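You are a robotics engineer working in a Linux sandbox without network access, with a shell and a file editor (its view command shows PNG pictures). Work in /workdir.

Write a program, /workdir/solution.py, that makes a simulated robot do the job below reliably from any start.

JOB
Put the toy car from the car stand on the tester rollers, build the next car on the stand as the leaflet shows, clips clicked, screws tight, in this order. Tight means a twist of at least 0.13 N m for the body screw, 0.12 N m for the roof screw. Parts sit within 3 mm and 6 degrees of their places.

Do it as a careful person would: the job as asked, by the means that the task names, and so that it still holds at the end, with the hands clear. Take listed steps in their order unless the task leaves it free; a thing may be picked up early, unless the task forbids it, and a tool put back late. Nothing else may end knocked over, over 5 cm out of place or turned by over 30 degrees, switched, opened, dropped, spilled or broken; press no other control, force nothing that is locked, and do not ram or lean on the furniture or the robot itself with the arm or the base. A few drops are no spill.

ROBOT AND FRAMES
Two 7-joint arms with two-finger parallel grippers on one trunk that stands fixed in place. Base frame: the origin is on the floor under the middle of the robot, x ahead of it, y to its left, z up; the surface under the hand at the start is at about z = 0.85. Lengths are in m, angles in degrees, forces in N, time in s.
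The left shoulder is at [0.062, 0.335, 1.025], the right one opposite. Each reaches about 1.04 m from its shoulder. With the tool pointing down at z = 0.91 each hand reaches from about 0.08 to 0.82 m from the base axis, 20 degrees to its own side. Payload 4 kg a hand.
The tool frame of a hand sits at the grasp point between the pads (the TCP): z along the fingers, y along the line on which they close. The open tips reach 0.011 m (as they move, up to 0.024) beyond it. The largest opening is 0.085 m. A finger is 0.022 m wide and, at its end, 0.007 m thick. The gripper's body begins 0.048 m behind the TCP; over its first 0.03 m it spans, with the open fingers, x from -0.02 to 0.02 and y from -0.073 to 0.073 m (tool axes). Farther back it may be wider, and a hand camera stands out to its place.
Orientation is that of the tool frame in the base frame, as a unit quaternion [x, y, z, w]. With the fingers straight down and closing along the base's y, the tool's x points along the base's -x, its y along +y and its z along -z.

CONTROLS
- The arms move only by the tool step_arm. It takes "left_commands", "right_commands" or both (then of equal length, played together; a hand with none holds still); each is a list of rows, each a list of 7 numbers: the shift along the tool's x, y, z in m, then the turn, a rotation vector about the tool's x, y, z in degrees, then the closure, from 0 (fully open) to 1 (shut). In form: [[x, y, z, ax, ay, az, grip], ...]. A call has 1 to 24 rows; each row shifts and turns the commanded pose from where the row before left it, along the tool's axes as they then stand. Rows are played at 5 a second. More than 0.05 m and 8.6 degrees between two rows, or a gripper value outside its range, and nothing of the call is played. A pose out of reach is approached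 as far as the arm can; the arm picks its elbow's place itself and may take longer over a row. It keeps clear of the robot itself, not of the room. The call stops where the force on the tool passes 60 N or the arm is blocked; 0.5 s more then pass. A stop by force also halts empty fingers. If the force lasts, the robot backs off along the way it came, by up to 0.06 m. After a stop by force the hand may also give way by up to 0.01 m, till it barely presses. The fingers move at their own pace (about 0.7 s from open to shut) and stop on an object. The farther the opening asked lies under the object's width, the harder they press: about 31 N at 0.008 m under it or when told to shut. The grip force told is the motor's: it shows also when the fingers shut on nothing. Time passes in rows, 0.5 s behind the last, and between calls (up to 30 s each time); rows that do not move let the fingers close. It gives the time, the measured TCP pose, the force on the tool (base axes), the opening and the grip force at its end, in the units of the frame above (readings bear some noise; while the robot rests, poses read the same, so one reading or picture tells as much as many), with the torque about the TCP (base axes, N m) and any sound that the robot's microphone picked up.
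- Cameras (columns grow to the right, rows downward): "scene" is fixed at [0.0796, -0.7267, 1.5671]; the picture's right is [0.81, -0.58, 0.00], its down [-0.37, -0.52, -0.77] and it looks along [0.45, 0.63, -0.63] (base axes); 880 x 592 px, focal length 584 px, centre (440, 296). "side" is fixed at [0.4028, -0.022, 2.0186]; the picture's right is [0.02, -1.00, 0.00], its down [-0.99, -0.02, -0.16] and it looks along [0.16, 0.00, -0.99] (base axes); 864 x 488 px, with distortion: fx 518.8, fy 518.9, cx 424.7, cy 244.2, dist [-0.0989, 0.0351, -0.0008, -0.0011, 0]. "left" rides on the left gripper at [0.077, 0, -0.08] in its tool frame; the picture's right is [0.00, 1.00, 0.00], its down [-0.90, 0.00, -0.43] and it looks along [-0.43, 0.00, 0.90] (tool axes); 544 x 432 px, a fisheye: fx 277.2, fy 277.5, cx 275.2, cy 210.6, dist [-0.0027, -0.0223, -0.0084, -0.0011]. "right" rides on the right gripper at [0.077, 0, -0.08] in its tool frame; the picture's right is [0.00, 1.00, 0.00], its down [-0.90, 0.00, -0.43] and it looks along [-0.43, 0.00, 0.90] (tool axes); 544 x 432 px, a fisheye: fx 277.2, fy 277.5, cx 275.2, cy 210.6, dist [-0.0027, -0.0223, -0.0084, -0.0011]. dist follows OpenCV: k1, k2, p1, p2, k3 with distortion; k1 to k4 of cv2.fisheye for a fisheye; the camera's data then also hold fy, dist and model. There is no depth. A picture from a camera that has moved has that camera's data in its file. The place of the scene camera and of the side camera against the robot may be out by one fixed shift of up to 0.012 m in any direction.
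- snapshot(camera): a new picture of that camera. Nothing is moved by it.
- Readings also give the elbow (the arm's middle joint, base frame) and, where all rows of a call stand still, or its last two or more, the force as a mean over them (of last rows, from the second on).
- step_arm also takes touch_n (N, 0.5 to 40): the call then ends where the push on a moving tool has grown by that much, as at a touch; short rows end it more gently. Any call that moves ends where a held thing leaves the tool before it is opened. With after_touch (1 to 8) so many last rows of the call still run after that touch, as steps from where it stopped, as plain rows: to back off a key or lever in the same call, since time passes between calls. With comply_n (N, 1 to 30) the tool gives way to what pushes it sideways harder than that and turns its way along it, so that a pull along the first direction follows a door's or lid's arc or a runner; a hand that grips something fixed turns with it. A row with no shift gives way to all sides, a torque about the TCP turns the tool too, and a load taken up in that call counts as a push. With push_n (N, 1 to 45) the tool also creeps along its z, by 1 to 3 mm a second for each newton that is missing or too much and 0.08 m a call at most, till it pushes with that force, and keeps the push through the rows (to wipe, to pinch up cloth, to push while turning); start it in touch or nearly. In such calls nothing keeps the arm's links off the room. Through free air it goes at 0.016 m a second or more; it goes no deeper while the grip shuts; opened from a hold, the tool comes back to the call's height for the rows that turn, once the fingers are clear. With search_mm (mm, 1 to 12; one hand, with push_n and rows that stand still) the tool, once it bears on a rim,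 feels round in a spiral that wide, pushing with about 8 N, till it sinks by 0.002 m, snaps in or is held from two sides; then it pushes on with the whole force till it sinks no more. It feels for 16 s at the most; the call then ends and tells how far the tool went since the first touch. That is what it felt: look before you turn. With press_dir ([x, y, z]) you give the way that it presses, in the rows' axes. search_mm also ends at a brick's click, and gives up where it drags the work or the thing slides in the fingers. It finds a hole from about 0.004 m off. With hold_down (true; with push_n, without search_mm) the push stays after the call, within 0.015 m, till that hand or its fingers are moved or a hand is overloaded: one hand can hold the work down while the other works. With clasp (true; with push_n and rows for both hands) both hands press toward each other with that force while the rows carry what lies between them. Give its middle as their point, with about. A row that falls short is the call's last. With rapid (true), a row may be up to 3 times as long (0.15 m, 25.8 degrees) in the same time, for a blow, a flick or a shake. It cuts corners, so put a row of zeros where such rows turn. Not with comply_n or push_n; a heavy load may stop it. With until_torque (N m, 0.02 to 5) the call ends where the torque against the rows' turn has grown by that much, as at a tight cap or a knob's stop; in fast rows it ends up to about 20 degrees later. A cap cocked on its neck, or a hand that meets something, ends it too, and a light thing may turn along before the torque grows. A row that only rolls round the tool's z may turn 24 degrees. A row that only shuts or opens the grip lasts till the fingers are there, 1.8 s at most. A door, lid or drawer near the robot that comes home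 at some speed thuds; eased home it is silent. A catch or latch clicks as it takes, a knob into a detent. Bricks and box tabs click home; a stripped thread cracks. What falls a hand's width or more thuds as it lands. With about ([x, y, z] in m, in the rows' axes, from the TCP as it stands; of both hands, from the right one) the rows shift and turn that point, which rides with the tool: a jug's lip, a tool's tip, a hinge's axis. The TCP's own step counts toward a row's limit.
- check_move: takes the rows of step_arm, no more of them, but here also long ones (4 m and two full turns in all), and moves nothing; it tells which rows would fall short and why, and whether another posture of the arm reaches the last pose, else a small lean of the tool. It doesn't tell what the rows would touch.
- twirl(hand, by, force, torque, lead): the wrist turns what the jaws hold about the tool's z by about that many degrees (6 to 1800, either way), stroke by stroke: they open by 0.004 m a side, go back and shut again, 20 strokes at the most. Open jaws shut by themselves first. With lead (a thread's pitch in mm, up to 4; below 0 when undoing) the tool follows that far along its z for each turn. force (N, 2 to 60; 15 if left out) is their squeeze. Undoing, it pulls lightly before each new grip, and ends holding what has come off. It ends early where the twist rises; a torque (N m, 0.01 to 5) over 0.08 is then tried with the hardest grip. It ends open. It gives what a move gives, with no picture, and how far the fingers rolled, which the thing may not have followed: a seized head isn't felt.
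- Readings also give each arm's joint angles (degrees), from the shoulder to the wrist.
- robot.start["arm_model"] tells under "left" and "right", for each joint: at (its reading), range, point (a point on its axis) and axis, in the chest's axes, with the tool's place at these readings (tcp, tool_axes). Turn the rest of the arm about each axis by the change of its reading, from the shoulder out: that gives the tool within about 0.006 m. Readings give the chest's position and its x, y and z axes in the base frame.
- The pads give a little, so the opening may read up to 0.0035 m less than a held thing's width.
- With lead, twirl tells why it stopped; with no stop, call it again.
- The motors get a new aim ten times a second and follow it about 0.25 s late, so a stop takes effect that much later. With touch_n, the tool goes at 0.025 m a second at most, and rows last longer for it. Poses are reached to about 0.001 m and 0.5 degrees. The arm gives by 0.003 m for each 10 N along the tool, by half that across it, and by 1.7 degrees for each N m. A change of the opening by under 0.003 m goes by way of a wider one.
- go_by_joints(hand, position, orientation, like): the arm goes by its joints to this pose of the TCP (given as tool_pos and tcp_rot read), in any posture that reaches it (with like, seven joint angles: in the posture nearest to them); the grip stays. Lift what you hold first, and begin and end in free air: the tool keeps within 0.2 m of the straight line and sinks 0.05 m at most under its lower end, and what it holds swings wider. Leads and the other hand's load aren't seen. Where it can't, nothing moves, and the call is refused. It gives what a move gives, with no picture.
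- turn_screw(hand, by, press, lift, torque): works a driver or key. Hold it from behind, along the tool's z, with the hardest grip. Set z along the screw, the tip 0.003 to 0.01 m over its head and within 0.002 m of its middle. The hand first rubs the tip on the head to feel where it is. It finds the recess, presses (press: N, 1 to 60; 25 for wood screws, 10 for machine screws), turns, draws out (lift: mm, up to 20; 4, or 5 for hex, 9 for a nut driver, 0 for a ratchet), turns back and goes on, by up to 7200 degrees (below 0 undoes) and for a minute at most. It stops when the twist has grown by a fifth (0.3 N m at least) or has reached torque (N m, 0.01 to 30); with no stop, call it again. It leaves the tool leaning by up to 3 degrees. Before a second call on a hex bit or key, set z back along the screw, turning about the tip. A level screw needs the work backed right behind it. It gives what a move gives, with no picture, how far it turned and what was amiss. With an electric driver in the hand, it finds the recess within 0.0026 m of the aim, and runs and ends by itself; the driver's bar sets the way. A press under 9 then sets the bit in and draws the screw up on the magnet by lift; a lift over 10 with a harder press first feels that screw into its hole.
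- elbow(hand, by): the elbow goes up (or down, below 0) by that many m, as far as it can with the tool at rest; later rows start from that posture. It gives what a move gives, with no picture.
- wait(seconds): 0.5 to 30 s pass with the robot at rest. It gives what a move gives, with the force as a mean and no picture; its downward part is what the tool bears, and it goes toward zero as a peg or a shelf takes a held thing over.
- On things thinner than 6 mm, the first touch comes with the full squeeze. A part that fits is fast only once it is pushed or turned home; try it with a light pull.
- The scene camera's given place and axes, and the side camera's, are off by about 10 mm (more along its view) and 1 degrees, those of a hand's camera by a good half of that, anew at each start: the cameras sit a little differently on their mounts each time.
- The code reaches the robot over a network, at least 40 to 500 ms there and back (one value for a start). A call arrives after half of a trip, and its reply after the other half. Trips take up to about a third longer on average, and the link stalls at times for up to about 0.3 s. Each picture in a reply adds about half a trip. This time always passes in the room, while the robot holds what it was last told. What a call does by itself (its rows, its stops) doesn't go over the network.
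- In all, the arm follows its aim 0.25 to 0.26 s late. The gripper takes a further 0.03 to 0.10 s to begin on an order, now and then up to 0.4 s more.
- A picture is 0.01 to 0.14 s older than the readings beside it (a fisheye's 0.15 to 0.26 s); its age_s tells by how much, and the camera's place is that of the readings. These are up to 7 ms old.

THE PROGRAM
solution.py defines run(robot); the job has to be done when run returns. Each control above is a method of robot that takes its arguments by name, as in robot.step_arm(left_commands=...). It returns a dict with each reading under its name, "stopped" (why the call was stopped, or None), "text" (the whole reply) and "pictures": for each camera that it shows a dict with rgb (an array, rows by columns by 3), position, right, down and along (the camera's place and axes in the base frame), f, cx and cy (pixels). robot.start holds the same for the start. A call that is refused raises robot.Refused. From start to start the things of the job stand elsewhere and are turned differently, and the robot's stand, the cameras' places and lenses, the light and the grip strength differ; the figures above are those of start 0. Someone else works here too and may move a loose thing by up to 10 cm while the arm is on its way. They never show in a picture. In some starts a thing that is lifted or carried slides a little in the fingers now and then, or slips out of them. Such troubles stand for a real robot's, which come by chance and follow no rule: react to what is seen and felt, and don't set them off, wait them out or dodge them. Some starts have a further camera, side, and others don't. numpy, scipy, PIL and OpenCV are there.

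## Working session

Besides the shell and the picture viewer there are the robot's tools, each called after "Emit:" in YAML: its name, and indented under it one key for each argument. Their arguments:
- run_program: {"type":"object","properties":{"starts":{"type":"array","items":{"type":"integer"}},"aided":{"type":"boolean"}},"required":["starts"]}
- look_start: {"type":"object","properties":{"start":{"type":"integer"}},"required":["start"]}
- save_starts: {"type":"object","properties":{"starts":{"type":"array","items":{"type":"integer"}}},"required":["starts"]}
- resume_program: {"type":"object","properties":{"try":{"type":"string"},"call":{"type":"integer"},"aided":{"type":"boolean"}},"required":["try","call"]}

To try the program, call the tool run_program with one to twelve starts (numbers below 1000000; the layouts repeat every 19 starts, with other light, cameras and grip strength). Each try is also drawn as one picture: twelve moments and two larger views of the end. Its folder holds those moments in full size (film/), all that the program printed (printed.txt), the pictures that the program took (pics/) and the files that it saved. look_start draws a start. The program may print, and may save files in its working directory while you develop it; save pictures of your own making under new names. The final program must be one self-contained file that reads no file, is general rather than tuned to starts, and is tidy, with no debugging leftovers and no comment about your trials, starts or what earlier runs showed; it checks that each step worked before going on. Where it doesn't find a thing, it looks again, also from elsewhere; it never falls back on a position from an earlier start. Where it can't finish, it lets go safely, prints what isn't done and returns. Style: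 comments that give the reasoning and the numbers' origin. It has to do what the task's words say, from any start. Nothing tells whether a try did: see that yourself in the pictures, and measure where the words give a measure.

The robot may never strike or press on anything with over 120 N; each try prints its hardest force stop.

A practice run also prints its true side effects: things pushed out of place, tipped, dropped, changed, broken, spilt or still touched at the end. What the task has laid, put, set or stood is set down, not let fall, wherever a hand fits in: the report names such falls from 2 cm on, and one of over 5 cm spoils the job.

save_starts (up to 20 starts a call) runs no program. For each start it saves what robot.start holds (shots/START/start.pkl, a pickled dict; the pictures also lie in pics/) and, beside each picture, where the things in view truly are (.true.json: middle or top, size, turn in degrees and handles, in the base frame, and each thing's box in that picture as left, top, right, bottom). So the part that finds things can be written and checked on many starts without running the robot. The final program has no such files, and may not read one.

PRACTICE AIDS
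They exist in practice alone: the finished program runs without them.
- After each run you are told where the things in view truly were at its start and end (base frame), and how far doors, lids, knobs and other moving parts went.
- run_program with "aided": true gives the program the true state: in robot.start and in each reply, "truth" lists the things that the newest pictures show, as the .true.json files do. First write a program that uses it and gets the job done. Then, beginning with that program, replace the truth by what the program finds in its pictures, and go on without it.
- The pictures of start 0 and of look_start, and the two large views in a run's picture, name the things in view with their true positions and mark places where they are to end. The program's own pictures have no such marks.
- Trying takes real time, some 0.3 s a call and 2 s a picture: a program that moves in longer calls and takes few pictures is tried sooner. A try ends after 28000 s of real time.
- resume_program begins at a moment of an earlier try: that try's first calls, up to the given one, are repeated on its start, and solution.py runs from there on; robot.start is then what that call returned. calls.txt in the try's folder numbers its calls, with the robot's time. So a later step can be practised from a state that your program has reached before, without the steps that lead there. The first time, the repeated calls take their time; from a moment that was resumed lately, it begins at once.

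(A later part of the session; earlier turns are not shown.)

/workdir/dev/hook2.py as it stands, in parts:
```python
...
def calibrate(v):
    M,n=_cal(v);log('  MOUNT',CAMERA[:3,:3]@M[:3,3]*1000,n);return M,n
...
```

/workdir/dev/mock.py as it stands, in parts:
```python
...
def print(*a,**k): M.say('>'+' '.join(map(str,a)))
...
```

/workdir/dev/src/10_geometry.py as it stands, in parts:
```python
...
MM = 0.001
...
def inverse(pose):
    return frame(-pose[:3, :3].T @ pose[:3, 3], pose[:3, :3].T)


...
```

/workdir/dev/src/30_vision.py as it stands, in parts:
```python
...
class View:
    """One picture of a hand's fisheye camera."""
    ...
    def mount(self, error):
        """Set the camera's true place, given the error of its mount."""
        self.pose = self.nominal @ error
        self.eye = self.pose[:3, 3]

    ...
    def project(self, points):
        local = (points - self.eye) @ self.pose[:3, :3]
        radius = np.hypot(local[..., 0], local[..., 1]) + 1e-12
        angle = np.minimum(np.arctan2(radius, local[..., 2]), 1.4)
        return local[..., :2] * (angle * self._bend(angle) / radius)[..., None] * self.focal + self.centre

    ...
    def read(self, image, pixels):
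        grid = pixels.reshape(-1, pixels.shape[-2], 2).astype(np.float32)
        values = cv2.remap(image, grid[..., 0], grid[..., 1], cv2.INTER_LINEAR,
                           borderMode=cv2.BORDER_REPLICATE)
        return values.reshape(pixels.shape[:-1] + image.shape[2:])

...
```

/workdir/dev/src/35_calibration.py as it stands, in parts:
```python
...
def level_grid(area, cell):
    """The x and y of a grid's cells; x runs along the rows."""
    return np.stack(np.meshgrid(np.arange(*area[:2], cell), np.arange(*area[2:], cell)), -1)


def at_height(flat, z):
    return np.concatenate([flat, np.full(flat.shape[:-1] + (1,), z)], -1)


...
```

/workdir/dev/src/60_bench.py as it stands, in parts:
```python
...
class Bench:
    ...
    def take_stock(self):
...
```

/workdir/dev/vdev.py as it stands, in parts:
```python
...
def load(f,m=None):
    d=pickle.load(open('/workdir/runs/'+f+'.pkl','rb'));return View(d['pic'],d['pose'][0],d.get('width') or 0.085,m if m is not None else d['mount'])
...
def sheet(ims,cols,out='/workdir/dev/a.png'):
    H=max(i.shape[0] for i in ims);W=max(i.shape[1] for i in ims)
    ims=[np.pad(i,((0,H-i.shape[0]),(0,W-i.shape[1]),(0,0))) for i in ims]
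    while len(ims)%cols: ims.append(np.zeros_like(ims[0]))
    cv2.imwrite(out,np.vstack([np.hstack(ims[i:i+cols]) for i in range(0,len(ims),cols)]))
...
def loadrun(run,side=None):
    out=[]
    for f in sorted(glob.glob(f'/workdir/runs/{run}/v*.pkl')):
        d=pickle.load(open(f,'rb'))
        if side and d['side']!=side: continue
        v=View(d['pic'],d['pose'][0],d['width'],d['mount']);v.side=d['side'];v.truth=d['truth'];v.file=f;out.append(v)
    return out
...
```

```bash
cd /workdir; sed -n '/== horn/,/== ballast/p' runs/019_start47/log.txt | cut -c1-210 | grep -v " snap$" | tail -22; grep -n "heard" runs/019_start47/log.txt | cut -c1-20,100-200;  sed -n '/== right seat/,$p' runs/019_start47/log.txt | grep -B3 -A1 "TROUBLE a pose" | cut -c1-420
```

```text
#152 455s l   [ 418.4 -192.6  896.4] y-176.6 [0.2 0.1] F [-0.4, -0.7, -0.4] Tz 0.01 w 39.6 0.1 
#153 458s l   [ 419.1 -193.9  896.6] y-176.6 [-0.2 -0.4] F [-0.5, -0.6, 0.6] Tz -0.01 w 39.6 0.0 
#154 460s l  {'touch_n': 5} [ 419.  -193.6  887.4] y-176.6 [-0.1 -0.3] F [0.5, -0.2, -0.6] Tz -0.01 w 39.6 0.1 
#155 461s l   [ 418.9 -193.7  888.2] y-176.6 [-0.2 -0.4] F [0.1, 0.2, 0.8] Tz -0.02 w 30.1 45.0 
  FIT in_hand horn q0.65 moved [-0.   2.2 -2.4] r[ 5.6  0.  -0. ] <true-est [-0.3 -2.2  2.6] y-179 t1>
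#157 464s l   [ 418.9 -193.5  928.1] y-176.6 [-0.2 -0.4] F [0.2, 0.0, -0.3] Tz -0.04 w 30.1 44.8 
#158 469s l   [638.4 144.5 951. ] y-124.9 [ 0.3 -0.1] F [0.0, -0.6, 0.3] Tz -0.01 w 30.1 44.5 
  FIT track chassis q0.58 moved [0.1 0.7 0. ] r[ 0.   0.  -0.1] <true-est [0.6 0.  0.6] y0 t0>
  HOLD <true-est [-0.   0.6  0.2] y180 t1>
  FIT in_hand horn q0.74 moved [-0.  0. -0.] r[-8.6  0.  -0. ] <true-est [-0.  -1.8  2.5] y180 t1>
  SLIP [-0.  -0.8  0.4] y-0.0 t8.6
#160 473s l   [641.4 148.6 938.4] y-125.1 [-6.7  5. ] F [0.6, -0.2, -0.1] Tz -0.01 w 30.1 45.1 
#161 476s l   [641.3 147.7 938.9] y-125.1 [-7.3  4.8] F [-0.4, -0.1, 0.5] Tz 0.01 w 30.1 45.0 
#162 480s l  {'touch_n': 8} [641.2 147.6 927.2] y-125.2 [-7.3  4.6] F [0.6, -0.8, 1.4] Tz 0.0 w 30.1 44.8 TOUCH
#163 484s l  {'touch_n': 25} [641.6 147.3 926.6] y-125.2 [-7.   4.8] F [-4.4, 1.9, 16.0] Tz 0.03 w 30.1 45.2 
  PRESS horn True [ 0.3 -0.4  0.3] 
#164 486s l   [641.8 147.3 927. ] y-125.1 [-7.1  5. ] F [-0.3, -0.2, 0.4] Tz -0.01 w 33.5 0.1 
#165 489s l   [641.3 147.9 959.7] y-125.1 [-7.   4.9] F [-0.1, -0.5, 0.1] Tz -0.01 w 33.5 0.0 
  FIT track chassis q0.57 moved [-0.7  0.3  0. ] r[0.  0.  0.5] <true-est [ 0.4 -0.9  0.5] y-0 t0>
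  FIT check_place horn q0.81 moved [ 0.3  2.2 -0. ] r[0.  0.  0.6] <true-est [-0.1 -1.1  1.2] y-180 t0>
  COL check_place 0.85
== ballast ring at #166 489s real 1501
169:#116 359s l  {'t6.2 45.0 heard: snap TOUCH
170:  PRESS motor ax
206:#139 419s l  {'t w 29.7 44.8 heard: snap TOUCH
207:  PRESS front ax
322:#209 601s l  {'t w 4.6 41.7 heard: snap TOUCH
323:  PRESS left sea
478:#318 891s l  {'t0 42.0 heard: snap TOUCH
479:  PRESS right se
514:#340 946s r   [5eard: thud
  FIT in_hand left seat q0.63 moved [-1.  -0.  -1.4] r[-0.  1. -0.] <true-est [1.5 0.  2.7] y-0 t0>
#227 645s r   [ 331.5 -443.6  935.8] y164.4 [0.1 0.1] F [0.7, -0.1, -0.1] Tz 0.01 w 4.8 42.1 
#228 650s r   [421.1 -31.1 966.5] y175.4 [ 0.3 -0.1] F [0.3, -0.2, -0.6] Tz -0.02 w 4.8 41.8 right hand out of reach, approached as far as the arm can: row 15 (row 15: joint 1 at its end (1 is at the shoulder); short by 0.034 m and 1.0 degrees)
  TROUBLE a pose is out of reach
#229 652s r   [422.1 -32.3 995.5] y175.4 [ 0.5 -0.1] F [0.4, 0.3, -0.3] Tz -0.02 w 4.8 42.0 
--
  FIT in_hand left seat q0.36 moved [-0.   0.4 -0. ] r[ 1.4 -0.   0. ] <true-est [-0.4 -0.8  1.3] y0 t0>
#249 706s r   [ 329.  -452.8  924.6] y-106.6 [-0.2  0. ] F [-0.7, 0.7, -0.5] Tz -0.01 w 19.2 44.9 
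#250 710s r   [421.8 -31.7 957.4] y-94.5 [0.3 0.1] F [-1.0, 0.7, -0.9] Tz 0.04 w 19.2 44.5 right hand out of reach, approached as far as the arm can: row 15 (row 15: joint 1 at its end (1 is at the shoulder); short by 0.026 m and 1.0 degrees)
  TROUBLE a pose is out of reach
#251 712s r   [421.  -32.7 987.5] y-94.6 [0.2 0.2] F [-0.2, 0.2, -0.3] Tz -0.02 w 19.2 44.6 
--
  FIT in_hand left seat q0.63 moved [-0.   0.5 -0.4] r[ 0.8  0.  -0. ] <true-est [-0.1 -1.   1.7] y-1 t0>
#271 761s r   [ 326.6 -454.   926.5] y73.6 [-0.2 -0.3] F [-0.1, 0.4, -0.3] Tz 0.0 w 18.6 44.6 
#272 765s r   [420.2 -32.6 958.2] y85.7 [ 0.2 -0.3] F [0.1, -0.5, 1.0] Tz 0.0 w 18.6 44.8 right hand out of reach, approached as far as the arm can: row 15 (row 15: joint 1, 7 at its end (1 is at the shoulder); short by 0.024 m and 1.0 degrees)
  TROUBLE a pose is out of reach
#273 767s r   [419.9 -31.1 987.8] y85.7 [ 0.2 -0.3] F [-1.0, 0.0, -0.1] Tz -0.01 w 18.6 45.2 
--
  FIT in_hand dashboard q0.66 moved [-0.  -0.9 -2.6] r[-0.3 -0.  -0. ] <true-est [0.4 1.1 3.3] y-0 t0>
#337 938s r   [ 443.5 -490.6  930.9] y-152.5 [  5.5 -10.7] F [-0.5, 0.1, 1.1] Tz 0.0 w 44.0 44.8 
#338 944s r   [585.5 -11.9 982.5] y-130.3 [ 9.1 -7.4] F [-0.3, 0.3, 0.7] Tz 0.04 w 44.0 45.0 right hand out of reach, approached as far as the arm can: row 17 (row 17: joint 1 at its end (1 is at the shoulder); short by 0.012 m and 1.0 degrees)
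  TROUBLE a pose is out of reach
#339 945s r   [585.3 -13.6 997.3] y-130.3 [ 9.6 -7.8] F [0.6, 0.5, -0.7] Tz 0.05 w 44.0 44.9 right hand out of reach, approached as far as the arm can: row 3 (row 3: joint 1 at its end (1 is at the shoulder); short by 0.01 m and 0.0 degrees)
  TROUBLE a pose is out of reach
#340 946s r   [585.2 -13.6 997. ] y-130.3 [ 9.5 -7.7] F [-0.5, -0.3, 0.6] Tz -0.03 w 53.9 0.0 heard: thud
#341 948s r   [ 587.3  -14.6 1004.7] y-130.3 [ 9.5 -7.7] F [0.9, 0.8, 0.6] Tz -0.02 w 53.9 0.1 right hand out of reach, approached as far as the arm can: row 2 (row 2: joint 1 at its end (1 is at the shoulder); short by 0.012 m and 0.0 degrees)
  TROUBLE a pose is out of reach
END 947.7 s real 2781
```

```bash
cd /workdir; ls shots | head; python3 - <<'E'
import pickle,glob,numpy as np
s=pickle.load(open(sorted(glob.glob('shots/*/start.pkl'))[0],'rb'))
for k,v in s['arm_model'].items():
    print(k)
    if isinstance(v,dict):
        for a,b in v.items():
            if isinstance(b,list) and b and isinstance(b[0],dict):
                for j in b: print('  ',j)
            else: print('  ',a,b)
print([k for k in s.keys()])
E
head -5 runs/019_start47/calls.txt | cut -c1-300; grep -c . dev/mock.py; grep -l "at its end" runs/*/log.txt
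```

```text
0
1
10
11
12
13
14
15
16
17
left
   at [27.32, 4.98, -6.09, 72.74, 0.54, 102.3, 146.74]
   range [[-175.0, 175.0], [-126.0, 126.0], [-175.0, 175.0], [2.0, 145.0], [-175.0, 175.0], [-117.0, 117.0], [-175.0, 175.0]]
   point [[0.06, 0.33, -0.1284], [0.0625, 0.3348, 0.0], [0.0816, 0.3321, 0.2096], [0.0943, 0.3183, 0.4192], [0.2611, 0.2013, 0.4637], [0.3475, 0.1444, 0.4863], [0.3474, 0.1442, 0.3188]]
   axis [[0.0, 0.0, -1.0], [0.459, 0.8884, 0.0], [0.0771, -0.0399, 0.9962], [0.5503, 0.8349, -0.0092], [0.8169, -0.536, 0.2131], [0.5486, 0.8361, 0.0], [0.0001, -0.0001, -1.0]]
   slides [False, False, False, False, False, False, False]
   tcp [0.3475, 0.1442, 0.1768]
   tool_axes [[-1.0, 0.0002, -0.0001], [0.0002, 1.0, -0.0001], [0.0001, -0.0001, -1.0]]
right
   at [31.01, 3.7, -0.54, 72.56, 0.03, 103.74, 148.44]
   range [[-175.0, 175.0], [-126.0, 126.0], [-175.0, 175.0], [2.0, 145.0], [-175.0, 175.0], [-117.0, 117.0], [-175.0, 175.0]]
   point [[0.06, -0.33, -0.1284], [0.0628, -0.3346, 0.0], [0.0777, -0.3331, 0.2099], [0.086, -0.3206, 0.4199], [0.2552, -0.2093, 0.4694], [0.3428, -0.1553, 0.4946], [0.3427, -0.1551, 0.3271]]
   axis [[0.0, 0.0, 1.0], [-0.5153, 0.857, 0.0], [-0.0553, -0.0333, -0.9979], [-0.5233, 0.8521, 0.0006], [-0.8278, -0.5082, -0.2375], [-0.5232, 0.8522, 0.0], [0.0, 0.0, 1.0]]
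   slides [False, False, False, False, False, False, False]
   tcp [0.3427, -0.1551, 0.1851]
   tool_axes [[-1.0, 0.0002, 0.0], [0.0002, 1.0, 0.0], [0.0, 0.0, -1.0]]
['stopped', 'text', 'clock', 'left_tool_pos', 'left_tcp_rot', 'left_force', 'left_ft_torque', 'left_gripper_width', 'left_grip_force', 'left_joint angles', 'left_elbow', 'right_tool_pos', 'right_tcp_rot', 'right_force', 'right_ft_torque', 'right_gripper_width', 'right_grip_force', 'right_joint angles', 'right_elbow', 'chest position', 'chest axes', 'pictures', 'arm_model']
1 4.2 s step_arm
2 7.1 s step_arm
3 7.4 s snapshot
4 10.9 s step_arm
5 11.1 s snapshot
126
runs/006_start10/log.txt
runs/010_start10/log.txt
runs/014_start10/log.txt
runs/019_start47/log.txt
```

```bash
cd /workdir; cat dev/mock.py; cat dev/vdev.py; cat dev/t6.py
```

```text
"""Kinematic mock: tests the job's logic, reach and clearance with faked vision. usage: mock.py start [trouble seed]"""
exec(open('/workdir/dev/vdev.py').read())
import time,traceback
cv2.setNumThreads(1)
NAMES={'old car':'toy car','ballast ring':'ballast weight','horn':'horn unit','left seat':'bucket seat','right seat':'bucket seat','body':'body shell','roof':'roof panel','front body screw':'body screw','rear body screw':'body screw'}
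def world(s):
    V=survey(s);tr=truths(V);c=tr['toy car'][0];c=frame([c[0,3],c[1,3],.8903],yaw=-35);tr['toy car']=[c]
    tr['tester']=[frame([c[0,3]+.198,c[1,3]-.307,.85],yaw=-90)];tr['driver']=[frame([c[0,3]+.049,c[1,3]-.457,.85])]
    if s==27:
        i=int(np.argmin([flat_distance(T[:3,3],(.54,.183)) for T in tr['body screw']]))
        tr['body screw'][i]=frame([.54,.183,.865],turn([105,0,0]))@frame([0,0,-.014])
    return V,tr
class Obj:
    def __init__(s,name,kind,pose): s.name,s.kind,s.shape,s.pose,s.fixed,s.turn=name,kind,kind.shape,pose,False,0
class Mock:
    class Refused(Exception): pass
    def __init__(m,s,seed):
        m.V,m.tr=world(s);m.rng=np.random.default_rng(seed or 0);m.trouble=bool(seed);m.clock=0;m.warn=[];m.calls=0
        m.T={'left':hand_pose([.3477,.1443,1.2018],0),'right':hand_pose([.3428,-.1552,1.2098],0)};m.w={'left':.085,'right':.085};m.held={'left':None,'right':None}
        m.start=m.reply('');m.blank=np.zeros((432,544,3),np.uint8)
    def bind(m,job):
        m.job=job;m.objs=[];m.stand=frame([*m.tr['toy car'][0][:2,3],STAND_TOP],yaw=-35)
        for t in job.things: m.objs.append(Obj(t.name,t.kind,m.tr[NAMES.get(t.name,t.name)].pop(0)))
    def reply(m,text,stopped=None):
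        o={'text':text,'stopped':stopped,'clock':m.clock}
        for s in m.T: o[s+'_tool_pos']=m.T[s][:3,3].tolist();o[s+'_tcp_rot']=Rotation.from_matrix(m.T[s][:3,:3]).as_quat().tolist();o[s+'_gripper_width']=m.w[s]
        return o
    def say(m,t):
        if t not in m.warn[-3:]: m.warn.append(t)
    def goal(m,part):
        b=m.stand if part.base.name=='stand' else [o for o in m.objs if o.name==part.base.name][0].pose
        return b@part.place
    def grip(m,s,ask):
        T=m.T[s]
        if m.held[s]:
            if ask>m.w[s]+.001:
                o=m.held[s][0];m.held[s]=None;m.w[s]=ask
                if not o.fixed and abs(o.shape.lowest(o.pose)-.852)>.004: m.say(f'{o.name} released at {o.shape.lowest(o.pose):.3f}')
            return
        if ask<m.w[s]:
            for o in m.objs:
                p=apply(inverse(T)@o.pose,o.shape.crust);p=p[(abs(p[:,0])<.0107)&(p[:,2]<finger_reach(m.w[s]*.8)-.0003)&(p[:,2]>-.02)&(abs(p[:,1])<m.w[s]/2+.001)]
                if o.name=='body' and any(x.name=='roof' and x.fixed for x in m.objs) or o.fixed and 'screw' in o.name and m.w[s]>.05: continue
                if len(p)>1 and np.ptp(p[:,1])>ask:
                    m.w[s]=np.ptp(p[:,1])
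                    if not o.fixed: m.held[s]=(o,frame([0,-(p[:,1].max()+p[:,1].min())/2,0])@inverse(T)@o.pose)
                    return
        m.w[s]=ask
    def fall(m,o,xy):
        rest=o.kind.rests[m.rng.integers(len(o.kind.rests))]
        for k in range(100):
            P=shifted(frame(yaw=m.rng.uniform(0,360))@rest,[*(xy+m.rng.uniform(-1,1,2)*min(.07,.01*k)),.85])
            if P[0,3]>.27 and P[0,3]<.62 and P[1,3]>-.48 and all(x is o or o.shape.gap(P,apply(x.pose,x.shape.crust)*[1,1,0]+[0,0,.856])>.02 for x in m.objs): break
        o.pose=P;m.say(f'[trouble {o.name} -> {P[:2,3]*1000} tilt {tilt_of(P):.0f}]')
    def step_arm(m,left_commands=None,right_commands=None,touch_n=None,until_torque=None):
        s='left' if left_commands else 'right';rows=left_commands or right_commands;arm=getattr(m.job,s);m.calls+=1
        assert 1<=len(rows)<=24;m.clock+=.8;text=''
        for r in rows:
            sh,an=np.linalg.norm(r[:3]),np.linalg.norm(r[3:6])
            if sh>.05 or an>(24.001 if r[:5]==[0]*5 else 8.6) or not 0<=r[6]<=1: raise AssertionError(f'bad row {r}')
        for r in rows:
            m.clock+=.2;m.grip(s,.085*(1-r[6]));N=m.T[s]@frame(r[:3],turn(r[3:6]))
            line=N[:3,3]-WRIST*N[:3,2]-arm.shoulder;L=np.linalg.norm(line)
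            if L>.735 or L<.24: m.say(f'out of reach {s} {N[:3,3]} {L:.3f}');return m.reply('hand out of reach')
            f=turn(unit(np.cross(UP,line))*np.degrees(np.arccos((L*L+FOREARM**2-UPPER_ARM**2)/(2*L*FOREARM))))@unit(line)
            if f@N[:3,2]<np.cos(np.radians(118)): m.say(f'bend {s} {N[:3,3]}')
            h=m.held[s]
            if until_torque and r[5]>0:
                o=min(m.objs,key=lambda o:flat_distance(o.pose[:3,3],N[:3,3])+('screw' not in o.name));o.turn+=r[5]
                if o.turn>1500: m.T[s]=N;return m.reply('','torque')
            if h and touch_n:
                o=h[0];P=N@h[1];part=arm.load;G=m.goal(part);d=flat_distance(P[:3,3],G[:3,3])
                z=P[2,3]-(G[2,3] if d<.001 else G[2,3]+part.entry) if d<.02 else o.shape.lowest(P)-.852
                if z<0:
                    m.T[s]=raised(N,-z);o.pose=m.T[s]@h[1]
                    if d<.001: o.fixed=True;o.pose=min(o.kind.twins(G),key=lambda t:np.linalg.norm(t-o.pose));text='heard: snap'*part.clips
                    return m.reply(text,'touch')
            m.T[s]=N
            if h:
                h[0].pose=N@h[1] if not h[0].fixed else h[0].pose
                if m.trouble and not touch_n and len(h[0].kind.rests)>1 and np.linalg.norm(r[:3])>.02 and m.rng.random()<.01:
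                    m.held[s]=None;m.w[s]=0;m.fall(h[0],N[:2,3]);return m.reply('','a held thing left')
            for o in m.objs:
                if h and o is h[0]: continue
                if np.linalg.norm(o.pose[:3,3]-N[:3,3])>.45: continue
                if m.trouble and not o.fixed and len(o.kind.rests)>1 and np.linalg.norm(o.pose[:3,3]-N[:3,3])<.1 and N[2,3]>.93 and m.rng.random()<.004: m.fall(o,o.pose[:2,3]+m.rng.uniform(-.06,.06,2))
                pts=apply(o.pose,o.shape.crust);g=hand_solid(int(round(m.w[s]*1000))).gap(N,pts)
                if g<-.0012 and not(o.fixed and 'screw' in o.name and not touch_n and np.linalg.norm(r[:3])<.002) or o.name=='driver' and g<.012: m.say(f'{s} hand hits {o.name} {g*1000:.0f} (doing {getattr(m,"doing","")})')
                if h and not touch_n and not h[0].fixed and h[0].name!='body' and h[0].shape.gap(h[0].pose,pts)<-.001: m.say(f'{h[0].name} hits {o.name}')
        return m.reply(text)
    def twirl(m,hand,by,force,torque,lead):
        m.clock+=6;m.T[hand]=m.T[hand]@frame(yaw=by/2);m.w[hand]=.0225;return m.reply('','tight')
    def snapshot(m,camera):
        m.clock+=.5;C=m.T[camera]@CAMERA
        return {'text':'','stopped':None,'pictures':{camera:dict(rgb=m.blank,right=C[:3,0],down=C[:3,1],along=C[:3,2],f=277,cx=275,cy=210,dist=[0]*4)}}
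def noisy(P): return shifted(P,M.rng.normal(0,.0002,3))
def mid(o,P): return apply(P,o.shape.middle)
def near(shape,pose,lim):
    o=min((o for o in M.objs if o.shape is shape),key=lambda o:np.linalg.norm(mid(o,o.pose)-mid(o,pose)))
    P=o.pose
    if o.kind.symmetry==ROUND: P=P@frame(yaw=yaw_of(inverse(P)@pose))
    else: P=min(o.kind.twins(P),key=lambda t:np.linalg.norm(t-pose))
    return (noisy(P),.6) if np.linalg.norm(mid(o,P)-mid(o,pose))<lim else (pose,.1)
def fit(shape,pose,views,slack,*a,**k): return near(shape,pose,.006)
def refine(kind,pose,views,others=()): return near(kind.shape,pose,.01)[::-1] if len(best_views(views,apply(pose,kind.shape.middle),5,others))>1 else (0,pose)
def colour_match(*a): return .9
def calibrate(v): return np.eye(4),200
def find(kind,views,area,others=()):
    return [(.6,noisy(o.pose)) for o in M.objs if o.kind is kind and area[0]<o.pose[0,3]<area[1] and area[2]<o.pose[1,3]<area[3] and len(best_views(views,mid(o,o.pose),5))>1 and not any(sh is o.shape and np.linalg.norm(P[:3,3]-o.pose[:3,3])<.008 for sh,P in others)]
_fs=Bench.free_spots
def fs(self,part): self.overview=M.V;return _fs(self,part)
Bench.free_spots=fs
_plan=Job.plan
def plan(self,part):
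    t=time.time();M.doing=part.name;mv=_plan(self,part);g=part.grasps.index(mv.grasp)
    if not mv.final or mv.cost>14 or g>3 or time.time()-t>5: M.say(f"{part.name}:{mv.arm.side[0]} g{g} c{mv.cost:.0f}"+('' if mv.final else f' relay->{np.round(mv.end[:2,3]*1000)} t{tilt_of(mv.end):.0f}')+f' {time.time()-t:.0f}s')
    return mv
Job.plan=plan
print_=print
def print(*a,**k): M.say('>'+' '.join(map(str,a)))
for arg in sys.argv[1:]:
    s,seed=(list(map(int,arg.split(':')))+[0])[:2];t=time.time()
    M=Mock(s,seed);J=Job(M);M.bind(J)
    try: J.run()
    except Exception: traceback.print_exc()
    print_(f'== {arg} clock {M.clock:.0f} calls {M.calls} cpu {time.time()-t:.0f}:',' | '.join(M.warn),flush=True)
import glob,pickle,sys,os
_src=''.join(open(f).read() for f in sorted(glob.glob('/workdir/dev/src/*.py')))
exec(compile(_src,'src','exec'))
np.set_printoptions(suppress=True,precision=2,linewidth=170)
def mnt(t,r): return frame(CAMERA[:3,:3].T@np.array(t)/1000,turn(r))
M0={'left':mnt([-9.48,.07,4.45],[-.41,-.29,-.66]),'right':mnt([-.45,.67,11.9],[-.33,-.37,.34])}
M10={'left':mnt([4.75,5.5,-1.0],[-.21,-.17,.3])}
M4={'left':mnt([-5.1,.6,12],[-.04,-.68,.2]),'right':mnt([-4.5,-1.95,-1],[.2,.18,-.15])}
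def load(f,m=None):
    d=pickle.load(open('/workdir/runs/'+f+'.pkl','rb'));return View(d['pic'],d['pose'][0],d.get('width') or 0.085,m if m is not None else d['mount'])
def draw(v,items,sc=5,pad=15,gam=0.7,size=None,others=()):
    px=np.vstack([v.project(apply(p,s.corners)) for s,p in items])
    lo=np.maximum(px.min(0)-pad,0).astype(int);hi=np.minimum(px.max(0)+pad,v.size).astype(int)
    if (hi-lo<4).any(): return np.zeros((10,10,3),np.uint8)
    if size: sc=size/max(hi-lo)
    im=(255*(v.rgb[lo[1]:hi[1],lo[0]:hi[0],::-1]/255.)**gam).astype(np.uint8)
    im=cv2.resize(im,None,fx=sc,fy=sc,interpolation=cv2.INTER_CUBIC)
    for s,p in items:
        for q in v.edges(s,p,[*others,*[i for i in items if i[0] is not s]])[1]:
            cv2.circle(im,tuple(np.round(((q-lo+.5)*sc-.5)*8).astype(int)),8,(255,0,255),-1,cv2.LINE_AA,3)
    return im
def sheet(ims,cols,out='/workdir/dev/a.png'):
    H=max(i.shape[0] for i in ims);W=max(i.shape[1] for i in ims)
    ims=[np.pad(i,((0,H-i.shape[0]),(0,W-i.shape[1]),(0,0))) for i in ims]
    while len(ims)%cols: ims.append(np.zeros_like(ims[0]))
    cv2.imwrite(out,np.vstack([np.hstack(ims[i:i+cols]) for i in range(0,len(ims),cols)]))
def pp(T): return f'{T[:3,3]*1000} yaw {yaw_of(T):.2f} tilt {tilt_of(T):.2f}'
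def loadrun(run,side=None):
    out=[]
    for f in sorted(glob.glob(f'/workdir/runs/{run}/v*.pkl')):
        d=pickle.load(open(f,'rb'))
        if side and d['side']!=side: continue
        v=View(d['pic'],d['pose'][0],d['width'],d['mount']);v.side=d['side'];v.truth=d['truth'];v.file=f;out.append(v)
    return out
def pm(M): return f'{CAMERA[:3,:3]@M[:3,3]*1000} {turn_vector(M[:3,:3])}'
def survey(s):
    run='013' if s<27 else '017'
    MM_=pickle.load(open('/workdir/dev/mounts.pkl','rb'));vs=loadrun(f'{run}_start{s}')
    for v in vs: v.mount(MM_[s,v.side])
    return vs
def truths(vs):
    out={}
    for v in vs:
        t=v.truth
        if not t: continue
        for x in (t['things'] if isinstance(t,dict) else t):
            c=x.get('centre',x.get('top'));out[x['name'],tuple(c)]=x
    res={}
    for (n,c),x in out.items():
        res.setdefault(n,[]).append(frame([c[0],c[1],x['foot_top_z'][0] if 'foot_top_z' in x else c[2]],yaw=x.get('yaw',0)))
    return res
def nearest(vs,T,n=6,shape=None):
    c=T[:3,3]+[0,0,0.01];ok=[v for v in vs if v.sees(c)[0]]
    return sorted(ok,key=lambda v:np.linalg.norm(v.eye-c))[:n]
exec(open('/workdir/dev/vdev.py').read())
import time
cv2.setNumThreads(1)
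NAMES={'old car':'toy car','ballast ring':'ballast weight','horn':'horn unit','left seat':'bucket seat','right seat':'bucket seat','body':'body shell','roof':'roof panel','front body screw':'body screw','rear body screw':'body screw'}
class R: start={s+k:v for s in('left','right') for k,v in(('_tool_pos',[0,0,1]),('_tcp_rot',[0,1,0,0]))}
for s in map(int,sys.argv[1:]):
    V=survey(s);tr=truths(V);c=tr['toy car'][0];tr['toy car']=[frame([c[0,3],c[1,3],.8903],yaw=-35)]
    tr['tester']=[frame([c[0,3]+.198,c[1,3]-.307,.85],yaw=-90)];tr['driver']=[frame([c[0,3]+.049,c[1,3]-.457,.85])]
    B=Bench(R);B.overview=V;t=time.time();B.take_stock();o=f'{s} {time.time()-t:.0f}s'
    for th in B.things:
        if th.pose is None: o+=f' | {th.name} NONE';continue
        E=min((inverse(G)@th.pose for G in tr[NAMES.get(th.name,th.name)]),key=lambda E:np.linalg.norm(E[:3,3]))
        y=wrap(yaw_of(E),360/th.kind.symmetry) if th.kind.symmetry<9 else 0
        if np.linalg.norm(E[:3,3])>.002 or abs(y)>5 or tilt_of(th.pose)>3: o+=f' | {th.name} {np.round(E[:3,3]*1000)} y{y:.0f} t{tilt_of(th.pose):.0f}'
    print(o,flush=True)
```

```bash
cd /workdir; grep -h "at its end" runs/006_start10/log.txt runs/010_start10/log.txt runs/014_start10/log.txt | cut -c1-400; echo; sed -n '/== right seat/,/TROUBLE/p' runs/019_start47/log.txt | grep "^#" | grep -v "snap$" | cut -c1-80; ls runs/019_start47/pics | head -4; cat runs/019_start47/pics/$(ls runs/019_start47/pics | grep json | sed -n 50p) | head -c 900
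```

```text
#2 l step  [ 525.6   59.6 1058.4] yaw9.7 [-4.9 23.2] F [0.7, -0.4, -0.5] T [0.01, -0.01, 0.03] w 85.1 0.0 left hand out of reach, approached as far as the arm can: row 7 (row 7: joint 6 at its end (1 is at the shoulder); short by 0.012 m and 2.0 degrees)
#118 l step  [ 710.9  300.5 1055.5] yaw145.0 [ 0.3 -0.1] F [-0.1, -0.3, -0.6] T [0.02, -0.01, 0.01] w 30.2 0.0 left hand out of reach, approached as far as the arm can: row 5 (row 5: joint 4, 6 at its end (1 is at the shoulder); short by 0.018 m and 0.0 degrees)
#289 r   [ 539.  -204.3 1002.9] y-168.6 [-0.4 29.9] F [-0.7, 0.2, 2.7] Tz 0.13 w 85.0 0.1 right hand out of reach, approached as far as the arm can: row 19 (row 19: joint 6 at its end (1 is at the shoulder); short by 0.011 m and 7.0 degrees)

#213 610s l   [ 300.3  551.2 1148.8] y120.0 [-0.3  0. ] F [-1.0, 1.0, 0.1] Tz -0
#214 613s r   [ 333.9 -443.8  932.4] y-135.5 [-9.6 10.4] F [-0.2, -0.4, -0.7] Tz
#216 619s r   [ 323.1 -454.8  947.7] y54.1 [ 9.5 -9.2] F [0.5, -0.6, 0.1] Tz 0.0
#217 621s r   [ 323.5 -455.2  931.8] y44.2 [ 10.7 -10.5] F [-0.8, -0.1, -0.4] Tz
#219 629s r   [ 331.2 -441.6  927. ] y164.0 [ 0.7 -0.1] F [0.3, -0.3, 0.5] Tz 0.
#221 633s r   [ 330.6 -442.3  914.8] y164.0 [ 0.7 -0.1] F [0.0, -1.4, -0.1] Tz -
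#222 636s r   [ 330.7 -443.3  913.3] y164.0 [-0.  -0.2] F [-0.2, 0.3, 0.9] Tz 0.
#223 639s r   [ 331.5 -443.8  913.4] y164.4 [0.3 0.2] F [0.4, 0.6, -1.2] Tz 0.0 
#224 641s r  {'touch_n': 5} [ 332.  -443.8  895.9] y164.3 [0.3 0.2] F [0.1, -0.3
#225 643s r   [ 331.8 -443.8  895.9] y164.4 [0.1 0.1] F [-0.4, 0.1, 0.0] Tz 0.0 
#227 645s r   [ 331.5 -443.6  935.8] y164.4 [0.1 0.1] F [0.7, -0.1, -0.1] Tz 0.0
#228 650s r   [421.1 -31.1 966.5] y175.4 [ 0.3 -0.1] F [0.3, -0.2, -0.6] Tz -0.0
000_left.json
000_left.png
000_right.json
000_right.png
{"position": [0.655, 0.1663, 1.0535], "right": [0.8191, -0.5736, -0.0015], "down": [-0.5174, -0.74, 0.4296], "along": [-0.2475, -0.3511, -0.903], "f": 277.2, "cx": 275.2, "cy": 210.6, "fy": 277.5, "dist": [-0.0027, -0.0223, -0.0084, -0.0011], "model": "fisheye", "age_s": 0.195}
```

```bash
cd /workdir; cat > dev/t8.py <<'E'
"""take_stock on the survey of a full run: time, peak memory and errors. usage: t8.py run..."""
exec(open('/workdir/dev/vdev.py').read())
import time,resource
cv2.setNumThreads(1)
NAMES={'old car':'toy car','ballast ring':'ballast weight','horn':'horn unit','left seat':'bucket seat','right seat':'bucket seat','body':'body shell','roof':'roof panel','front body screw':'body screw','rear body screw':'body screw'}
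class R: start={s+k:v for s in('left','right') for k,v in(('_tool_pos',[0,0,1]),('_tcp_rot',[0,1,0,0]))}
def rss(): return resource.getrusage(resource.RUSAGE_SELF).ru_maxrss//1024
def first_survey(run):
    V=[]
    for f in sorted(glob.glob(f'/workdir/runs/{run}/v*.pkl'))[:22]:
        d=pickle.load(open(f,'rb'));v=View(d['pic'],d['pose'][0],d['width'],d['mount']);v.side=d['side'];v.truth=d['truth'];V.append(v)
    for side in('left','right'):
        vs=[v for v in V if v.side==side];t=time.time();M,n=calibrate(vs);print('cal',n,f'{time.time()-t:.1f}s',rss(),'MB')
        for v in vs: v.mount(M)
    return V
if __name__=='__main__':
  print('base',rss())
  _find=find
  def find(kind,*a,**k):
    t=time.time();f=_find(kind,*a,**k);print(kind.colour,f'{time.time()-t:.1f}s',rss(),'MB',[round(s,2) for s,_ in f[:3]]);return f
  for run in sys.argv[1:]:
    V=first_survey(run);B=Bench(R);B.overview=V;t=time.time();B.take_stock();print(run,f'{time.time()-t:.0f}s',rss())
E
python3 dev/t8.py 019_start42; ls runs/019_start38 | head -40 | tr '\n' ' '; tail -3 runs/019_start38/log.txt | cut -c1-200
```

```text
base 91
cal 364 5.4s 335 MB
cal 707 5.7s 338 MB
teal 2.5s 338 MB [np.float64(0.52)]
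orange 0.4s 339 MB [np.float64(0.36)]
blue 1.5s 371 MB [np.float64(0.54)]
orange 1.9s 386 MB [np.float64(0.62)]
green 1.8s 399 MB [np.float64(0.67), np.float64(0.41)]
tan 2.0s 419 MB [np.float64(0.55), np.float64(0.36)]
tan 1.6s 419 MB [np.float64(0.36)]
brown 1.7s 443 MB [np.float64(0.5)]
blue 0.6s 443 MB [np.float64(0.56)]
yellow 2.1s 463 MB [np.float64(0.8), np.float64(0.77)]
yellow 1.8s 463 MB [np.float64(0.77)]
red 1.2s 485 MB [np.float64(0.8)]
dark 5.7s 532 MB [np.float64(0.53)]
black 1.4s 532 MB [np.float64(0.54)]
grey 4.6s 547 MB [np.float64(0.85)]
grey 5.2s 567 MB [np.float64(0.76)]
019_start42 36s 567
log.txt pics printed.txt solution.py v0003.pkl v0005.pkl v0007.pkl v0009.pkl v0011.pkl v0013.pkl v0015.pkl v0017.pkl v0019.pkl v0021.pkl v0024.pkl v0026.pkl v0028.pkl v0030.pkl v0032.pkl v0034.pkl v0037.pkl v0039.pkl v0041.pkl v0043.pkl v0045.pkl v0047.pkl   FIND chassis 0.51 [398.8 -15.7 863.4] y-0.1
  FIND front axle 0.54 [ 488.8 -110.2  868.9] y-0.3
  FIND ballast ring 0.59 [ 450.7 -439.5  849. ] y1.3
```

```bash
cd /workdir; sed -n '/== ballast/,$p' runs/019_start44/log.txt | grep "touch_n\|STUDY\|snap$" | cut -c1-170 | head -30; python3 - <<'E'
exec(open('/workdir/dev/vdev.py').read())
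import glob
fs=sorted(glob.glob('/workdir/runs/019_start44/v*.pkl'))
fs=[f for f in fs if int(f[-8:-4])>162][:3]
ims=[]
for f in fs:
    v=load(f[len('/workdir/runs/'):-4]);ims.append(v.rgb[:,:,::-1].copy())
sheet(ims,3)
E
```

```text
#164 snap
#167 snap
  STUDY ballast ring 0.70 [377.9  43.  850.2] y-3.3 from [ 0.1 -0.   0.4] y-0.0 n2 <true-est [ 0.1  0.  -0.2] y158 t0>
#169 snap
#172 517s l  {'touch_n': 5} [375.5  44.9 885.2] y131.8 [ 0.1 -0. ] F [-0.7, 0.1, 1.3] Tz 0.01 w 30.2 0.1 TOUCH
#176 snap
#179 snap
  STUDY ballast ring 0.70 [377.9  42.9 850.3] y-5.2 from [ 0.  -0.   0.2] y-1.9 n2 <true-est [ 0.   0.1 -0.3] y160 t0>
#182 snap
#186 555s l  {'touch_n': 5} [377.6  44.4 885.2] y70.0 [ 0.1 -0.1] F [-0.4, 0.3, 0.9] Tz 0.0 w 29.6 0.1 TOUCH
#190 snap
#193 snap
  STUDY ballast ring 0.73 [378.   43.1 850.5] y-3.5 from [0.1 0.2 0.1] y1.6 n2 <true-est [-0.  -0.2 -0.5] y159 t0>
#195 snap
#199 590s l  {'touch_n': 5} [377.2  44.4 885.3] y131.3 [ 0. -0.] F [-0.4, -0.1, 1.6] Tz -0.01 w 30.2 0.1 TOUCH
#203 snap
#206 snap
  STUDY ballast ring 0.72 [378.   43.2 850.4] y0.4 from [-0.   0.  -0.1] y4.0 n2 <true-est [-0.  -0.2 -0.4] y155 t0>
#208 snap
#212 625s l  {'touch_n': 5} [376.6  45.8 885.3] y135.0 [ 0.3 -0.2] F [-0.5, 0.3, 1.0] Tz 0.0 w 30.0 0.1 TOUCH
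#216 snap
#219 snap
  STUDY ballast ring 0.73 [378.   42.9 850.3] y1.3 from [-0.1 -0.2 -0.1] y0.9 n2 <true-est [ 0.   0.1 -0.3] y154 t0>
#221 snap
#223 656s l  {'touch_n': 5} [376.   44.3 885.6] y136.5 [-0.1  0.1] F [-0.8, 0.3, 0.2] Tz 0.0 w 29.8 0.6 TOUCH
#227 snap
#230 snap
  STUDY ballast ring 0.73 [377.9  42.9 850.4] y0.7 from [-0.1  0.   0.1] y-0.6 n2 <true-est [ 0.1  0.1 -0.4] y154 t0>
#232 snap
#235 690s l  {'touch_n': 5} [375.7  45.3 885.3] y136.0 [ 0.1 -0. ] F [-0.6, 0.7, 1.5] Tz 0.02 w 29.8 0.1 TOUCH
```

View /workdir/dev/a.png

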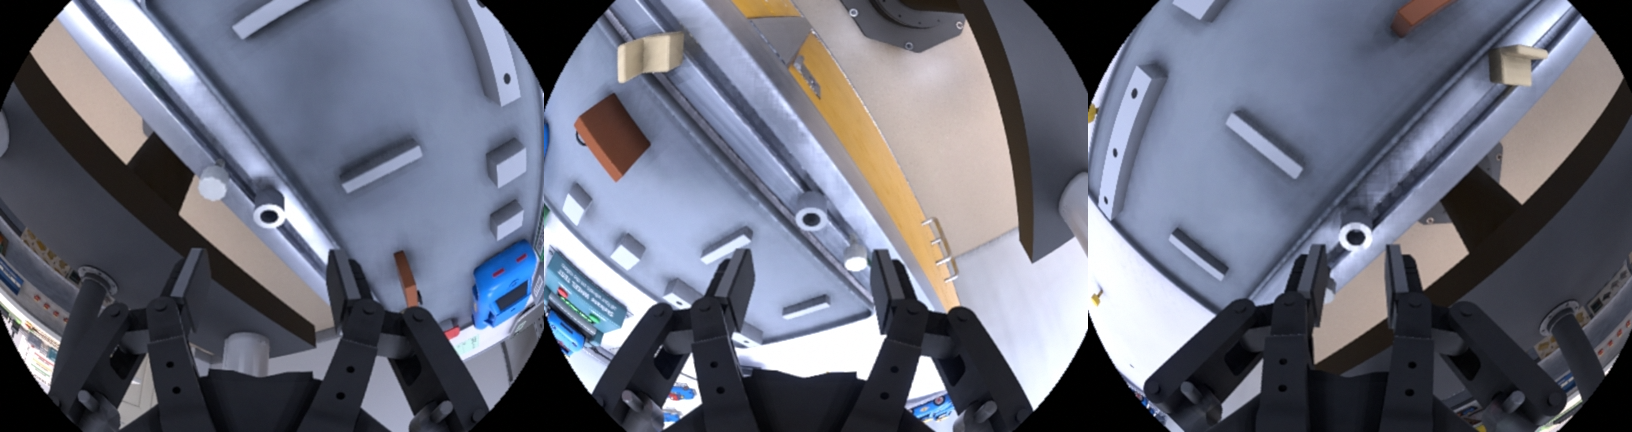

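```bash
cd /workdir; cat dev/truth.py | head -30; python3 - <<'E'
import json,glob,numpy as np
names={}
for s in range(19):
    T={}
    for f in glob.glob(f'/workdir/shots/{s}/pics/*.true.json')+glob.glob(f'/workdir/shots/{s}/*.true.json'):
        t=json.load(open(f));t=t['things'] if isinstance(t,dict) else t
        for x in t: T[x['name'],tuple(x.get('centre',x.get('top')))]=x
    if s==0:
        for k,x in T.items(): print({a:b for a,b in x.items() if a!='box'})
    car=[k[1] for k in T if k[0]=='toy car'][0]
    o=f'{s} car {car[:2]}'
    for k,x in T.items():
        if any(w in k[0] for w in('tray','axle','body shell','chassis')): o+=f" | {k[0][:6]} {np.round((np.array(k[1])-car)[:2]*1000)} {x.get('yaw')}"
    print(o)
E
```

```text
import json,glob
def truth(i):
    out={}
    for f in sorted(glob.glob(f'/workdir/shots/{i}/pics/*.true.json')):
        for t in json.load(open(f))['things']:
            c=t.get('centre',t.get('top'))
            out[(t['name'],tuple(c))]=t
    return out
if __name__=='__main__':
    T=[truth(i) for i in range(19)]
    names=sorted({k[0] for t in T for k in t})
    for n in names:
        if 'wheel' in n: continue
        print(n, {tuple(v['size']) for t in T for k,v in t.items() if k[0]==n and 'size' in v})
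        print('  '+' | '.join(f"{i}:"+','.join(f"{int(c*1000)}" for c in k[1])+f",{v.get('yaw',0):.0f}"+(f",T{v['tilt']}" if v.get('tilt') else '') for i,t in enumerate(T) for k,v in t.items() if k[0]==n))
    print(names)
{'name': 'toy car', 'centre': [0.637, 0.192, 0.915], 'size': [0.084, 0.164, 0.054], 'yaw': -35.0, 'tilt': 0, 'foot_top_z': [0.887, 0.942]}
{'name': 'tester rollers', 'top': [0.835, -0.115, 0.899], 'size': [0.1, 0.184], 'yaw': -90.0}
{'name': 'chassis', 'centre': [0.399, -0.015, 0.878], 'size': [0.081, 0.165, 0.028], 'yaw': 0.0, 'tilt': 0, 'foot_top_z': [0.864, 0.892]}
{'name': 'ballast weight', 'centre': [0.45, -0.439, 0.858], 'size': [0.019, 0.019, 0.016], 'yaw': -114.0, 'tilt': 0, 'foot_top_z': [0.85, 0.866]}
{'name': 'body shell', 'centre': [0.491, -0.315, 0.88], 'size': [0.082, 0.164, 0.051], 'yaw': 0.0, 'tilt': 0, 'foot_top_z': [0.854, 0.905]}
{'name': 'front axle', 'centre': [0.489, -0.11, 0.878], 'size': [0.061, 0.014, 0.018], 'yaw': 0.0, 'tilt': 0, 'foot_top_z': [0.869, 0.887]}
{'name': 'motor axle', 'centre': [0.489, -0.175, 0.879], 'size': [0.061, 0.022, 0.02], 'yaw': 0.0, 'tilt': 0, 'foot_top_z': [0.869, 0.889]}
{'name': 'dashboard', 'centre': [0.399, -0.311, 0.871], 'size': [0.044, 0.013, 0.035], 'yaw': 0.0, 'tilt': 0, 'foot_top_z': [0.854, 0.889]}
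{'name': 'horn unit', 'centre': [0.384, -0.129, 0.862], 'size': [0.03, 0.012, 0.016], 'yaw': 122.0, 'tilt': 0, 'foot_top_z': [0.854, 0.87]}
{'name': 'bucket seat', 'centre': [0.333, -0.438, 0.867], 'size': [0.019, 0.02, 0.035], 'yaw': 118.0, 'tilt': 0, 'foot_top_z': [0.85, 0.885]}
{'name': 'bucket seat', 'centre': [0.33, -0.224, 0.867], 'size': [0.019, 0.02, 0.035], 'yaw': -88.0, 'tilt': 0, 'foot_top_z': [0.85, 0.885]}
{'name': 'roof panel', 'centre': [0.399, -0.373, 0.869], 'size': [0.057, 0.045, 0.007], 'yaw': 0.0, 'tilt': 0, 'foot_top_z': [0.866, 0.873]}
{'name': 'body screw', 'centre': [0.522, 0.258, 0.864], 'size': [0.015, 0.015, 0.028], 'yaw': -124.0, 'tilt': 0, 'foot_top_z': [0.85, 0.877]}
{'name': 'body screw', 'centre': [0.311, -0.084, 0.864], 'size': [0.015, 0.015, 0.028], 'yaw': 29.0, 'tilt': 0, 'foot_top_z': [0.85, 0.877]}
{'name': 'roof screw', 'centre': [0.532, -0.011, 0.868], 'size': [0.015, 0.015, 0.028], 'yaw': 21.0, 'tilt': 0, 'foot_top_z': [0.854, 0.881]}
{'name': 'motor axle right wheel', 'centre': [0.452, -0.171, 0.873], 'moves': 'turns', 'axis': [1.0, 0.0, 0.0], 'pivot': [0.452, -0.171, 0.873], 'now': 0.0, 'shut_open': [0.0, 360.0]}
0 car (0.637, 0.192) | chassi [-238. -207.] 0.0 | body s [-146. -507.] 0.0 | front  [-148. -302.] 0.0 | motor  [-148. -367.] 0.0 | motor  [-185. -363.] None
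1 car (0.637, 0.292) | chassi [-238. -207.] 0.0 | body s [-146. -507.] 0.0 | front  [-148. -302.] 0.0 | motor  [-148. -367.] 0.0 | motor  [-185. -363.] None
2 car (0.587, 0.242) | chassi [-238. -207.] 0.0 | body s [-146. -507.] 0.0 | front  [-148. -302.] 0.0 | motor  [-148. -367.] 0.0
3 car (0.637, 0.292) | chassi [-217. -156.] -167.0 | body s [-146. -507.] 0.0 | front  [-148. -302.] 0.0 | motor  [-148. -367.] 0.0
4 car (0.587, 0.242) | chassi [-238. -207.] 0.0 | body s [-146. -507.] 0.0 | front  [-148. -302.] 0.0 | motor  [-148. -367.] 0.0 | motor  [-185. -363.] None
5 car (0.587, 0.242) | chassi [-238. -207.] 0.0 | body s [-146. -507.] 0.0 | front  [-148. -302.] 0.0 | motor  [-148. -367.] 0.0
6 car (0.687, 0.292) | chassi [-238. -207.] 0.0 | body s [-146. -507.] 0.0 | front  [-148. -302.] 0.0 | motor  [-148. -367.] 0.0 | motor  [-185. -363.] None
7 car (0.587, 0.142) | chassi [-268.  -94.] 145.0 | body s [-146. -507.] 0.0 | front  [-148. -302.] 0.0 | motor  [-148. -367.] 0.0
8 car (0.687, 0.292) | chassi [-238. -207.] 0.0 | body s [-146. -507.] 0.0 | front  [-148. -302.] 0.0 | motor  [-148. -367.] 0.0 | motor  [-185. -363.] None
9 car (0.637, 0.142) | chassi [-238. -207.] 0.0 | body s [-146. -507.] 0.0 | front  [-148. -302.] 0.0 | motor  [-148. -367.] 0.0
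10 car (0.637, 0.292) | chassi [-238. -207.] 0.0 | body s [-146. -507.] 0.0 | front  [-148. -302.] 0.0 | motor  [-148. -367.] 0.0
11 car (0.587, 0.292) | chassi [-288. -214.] -12.0 | body s [-146. -507.] 0.0 | front  [-148. -302.] 0.0 | motor  [-148. -367.] 0.0
12 car (0.637, 0.142) | chassi [-238. -207.] 0.0 | body s [-146. -507.] 0.0 | front  [-148. -302.] 0.0 | motor  [-148. -367.] 0.0 | motor  [-185. -363.] None
13 car (0.637, 0.292) | chassi [-238. -207.] 0.0 | body s [-146. -507.] 0.0 | front  [-148. -302.] 0.0 | motor  [-148. -367.] 0.0
14 car (0.637, 0.292) | chassi [-235.  -82.] 3.0 | body s [-146. -507.] 0.0 | front  [-148. -302.] 0.0 | motor  [-148. -367.] 0.0 | motor  [-185. -363.] None
15 car (0.587, 0.192) | chassi [-230. -139.] -25.0 | body s [-146. -507.] 0.0 | front  [-148. -302.] 0.0 | motor  [-148. -367.] 0.0
16 car (0.587, 0.192) | chassi [-238. -207.] 0.0 | body s [-146. -507.] 0.0 | front  [-148. -302.] 0.0 | motor  [-148. -367.] 0.0
17 car (0.587, 0.242) | chassi [-238. -207.] 0.0 | body s [-146. -507.] 0.0 | front  [-148. -302.] 0.0 | motor  [-148. -367.] 0.0
18 car (0.587, 0.192) | chassi [-157.  -11.] 147.0 | body s [-146. -507.] 0.0 | front  [-148. -302.] 0.0 | motor  [-148. -367.] 0.0 | motor  [-185. -363.] None
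```

```bash
cd /workdir; cat > dev/mosaic.py <<'E'
exec(open('/workdir/dev/vdev.py').read())
def mosaic(V,area,z,cell=0.5*MM,power=8):
    g=at_height(level_grid(area,cell),z);tot=0;w=1e-9
    for v in V:
        px=v.project(g);d=g-v.eye;say=v.read(v.clear,px)*(np.abs(d[...,2])/np.linalg.norm(d,axis=-1)*0.25/np.linalg.norm(d,axis=-1))**power
        tot=tot+say[...,None]*v.read(v.rgb,px);w=w+say
    return (tot/w[...,None]).astype(np.uint8)[:,:,::-1]
E
python3 - <<'E'
exec(open('/workdir/dev/mosaic.py').read())
V=loadrun('019_start44');M={v.side:v.pose for v in V}
import pickle
ms={}
for v in V[22:]: ms.setdefault(v.side,inverse(v.nominal)@v.pose)
V=[v for v in V if v.side in ms]
for v in V: v.mount(ms[v.side])
area=(0.33,0.66,-0.38,0.26)
im=mosaic(V[:22],area,0.862,0.5*MM)
im=np.ascontiguousarray(np.rot90(im[::-1],1)[:, :]) if False else np.ascontiguousarray(im.transpose(1,0,2)[::-1,::-1])
H,W=im.shape[:2]
for x in np.arange(340,660,20):
    r=int(H-1-(x-330)*2);cv2.line(im,(0,r),(12,r),(0,0,255),1);cv2.putText(im,str(x),(14,r+4),0,.4,(0,0,255),1)
for y in np.arange(-380,260,20):
    c=int(W-1-(y+380)*2);cv2.line(im,(c,0),(c,12),(0,0,255),1);cv2.putText(im,str(y),(c-14,24),0,.36,(0,0,255),1)
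cv2.imwrite('/workdir/dev/a.png',im)
E
```

```text
(no output)
```

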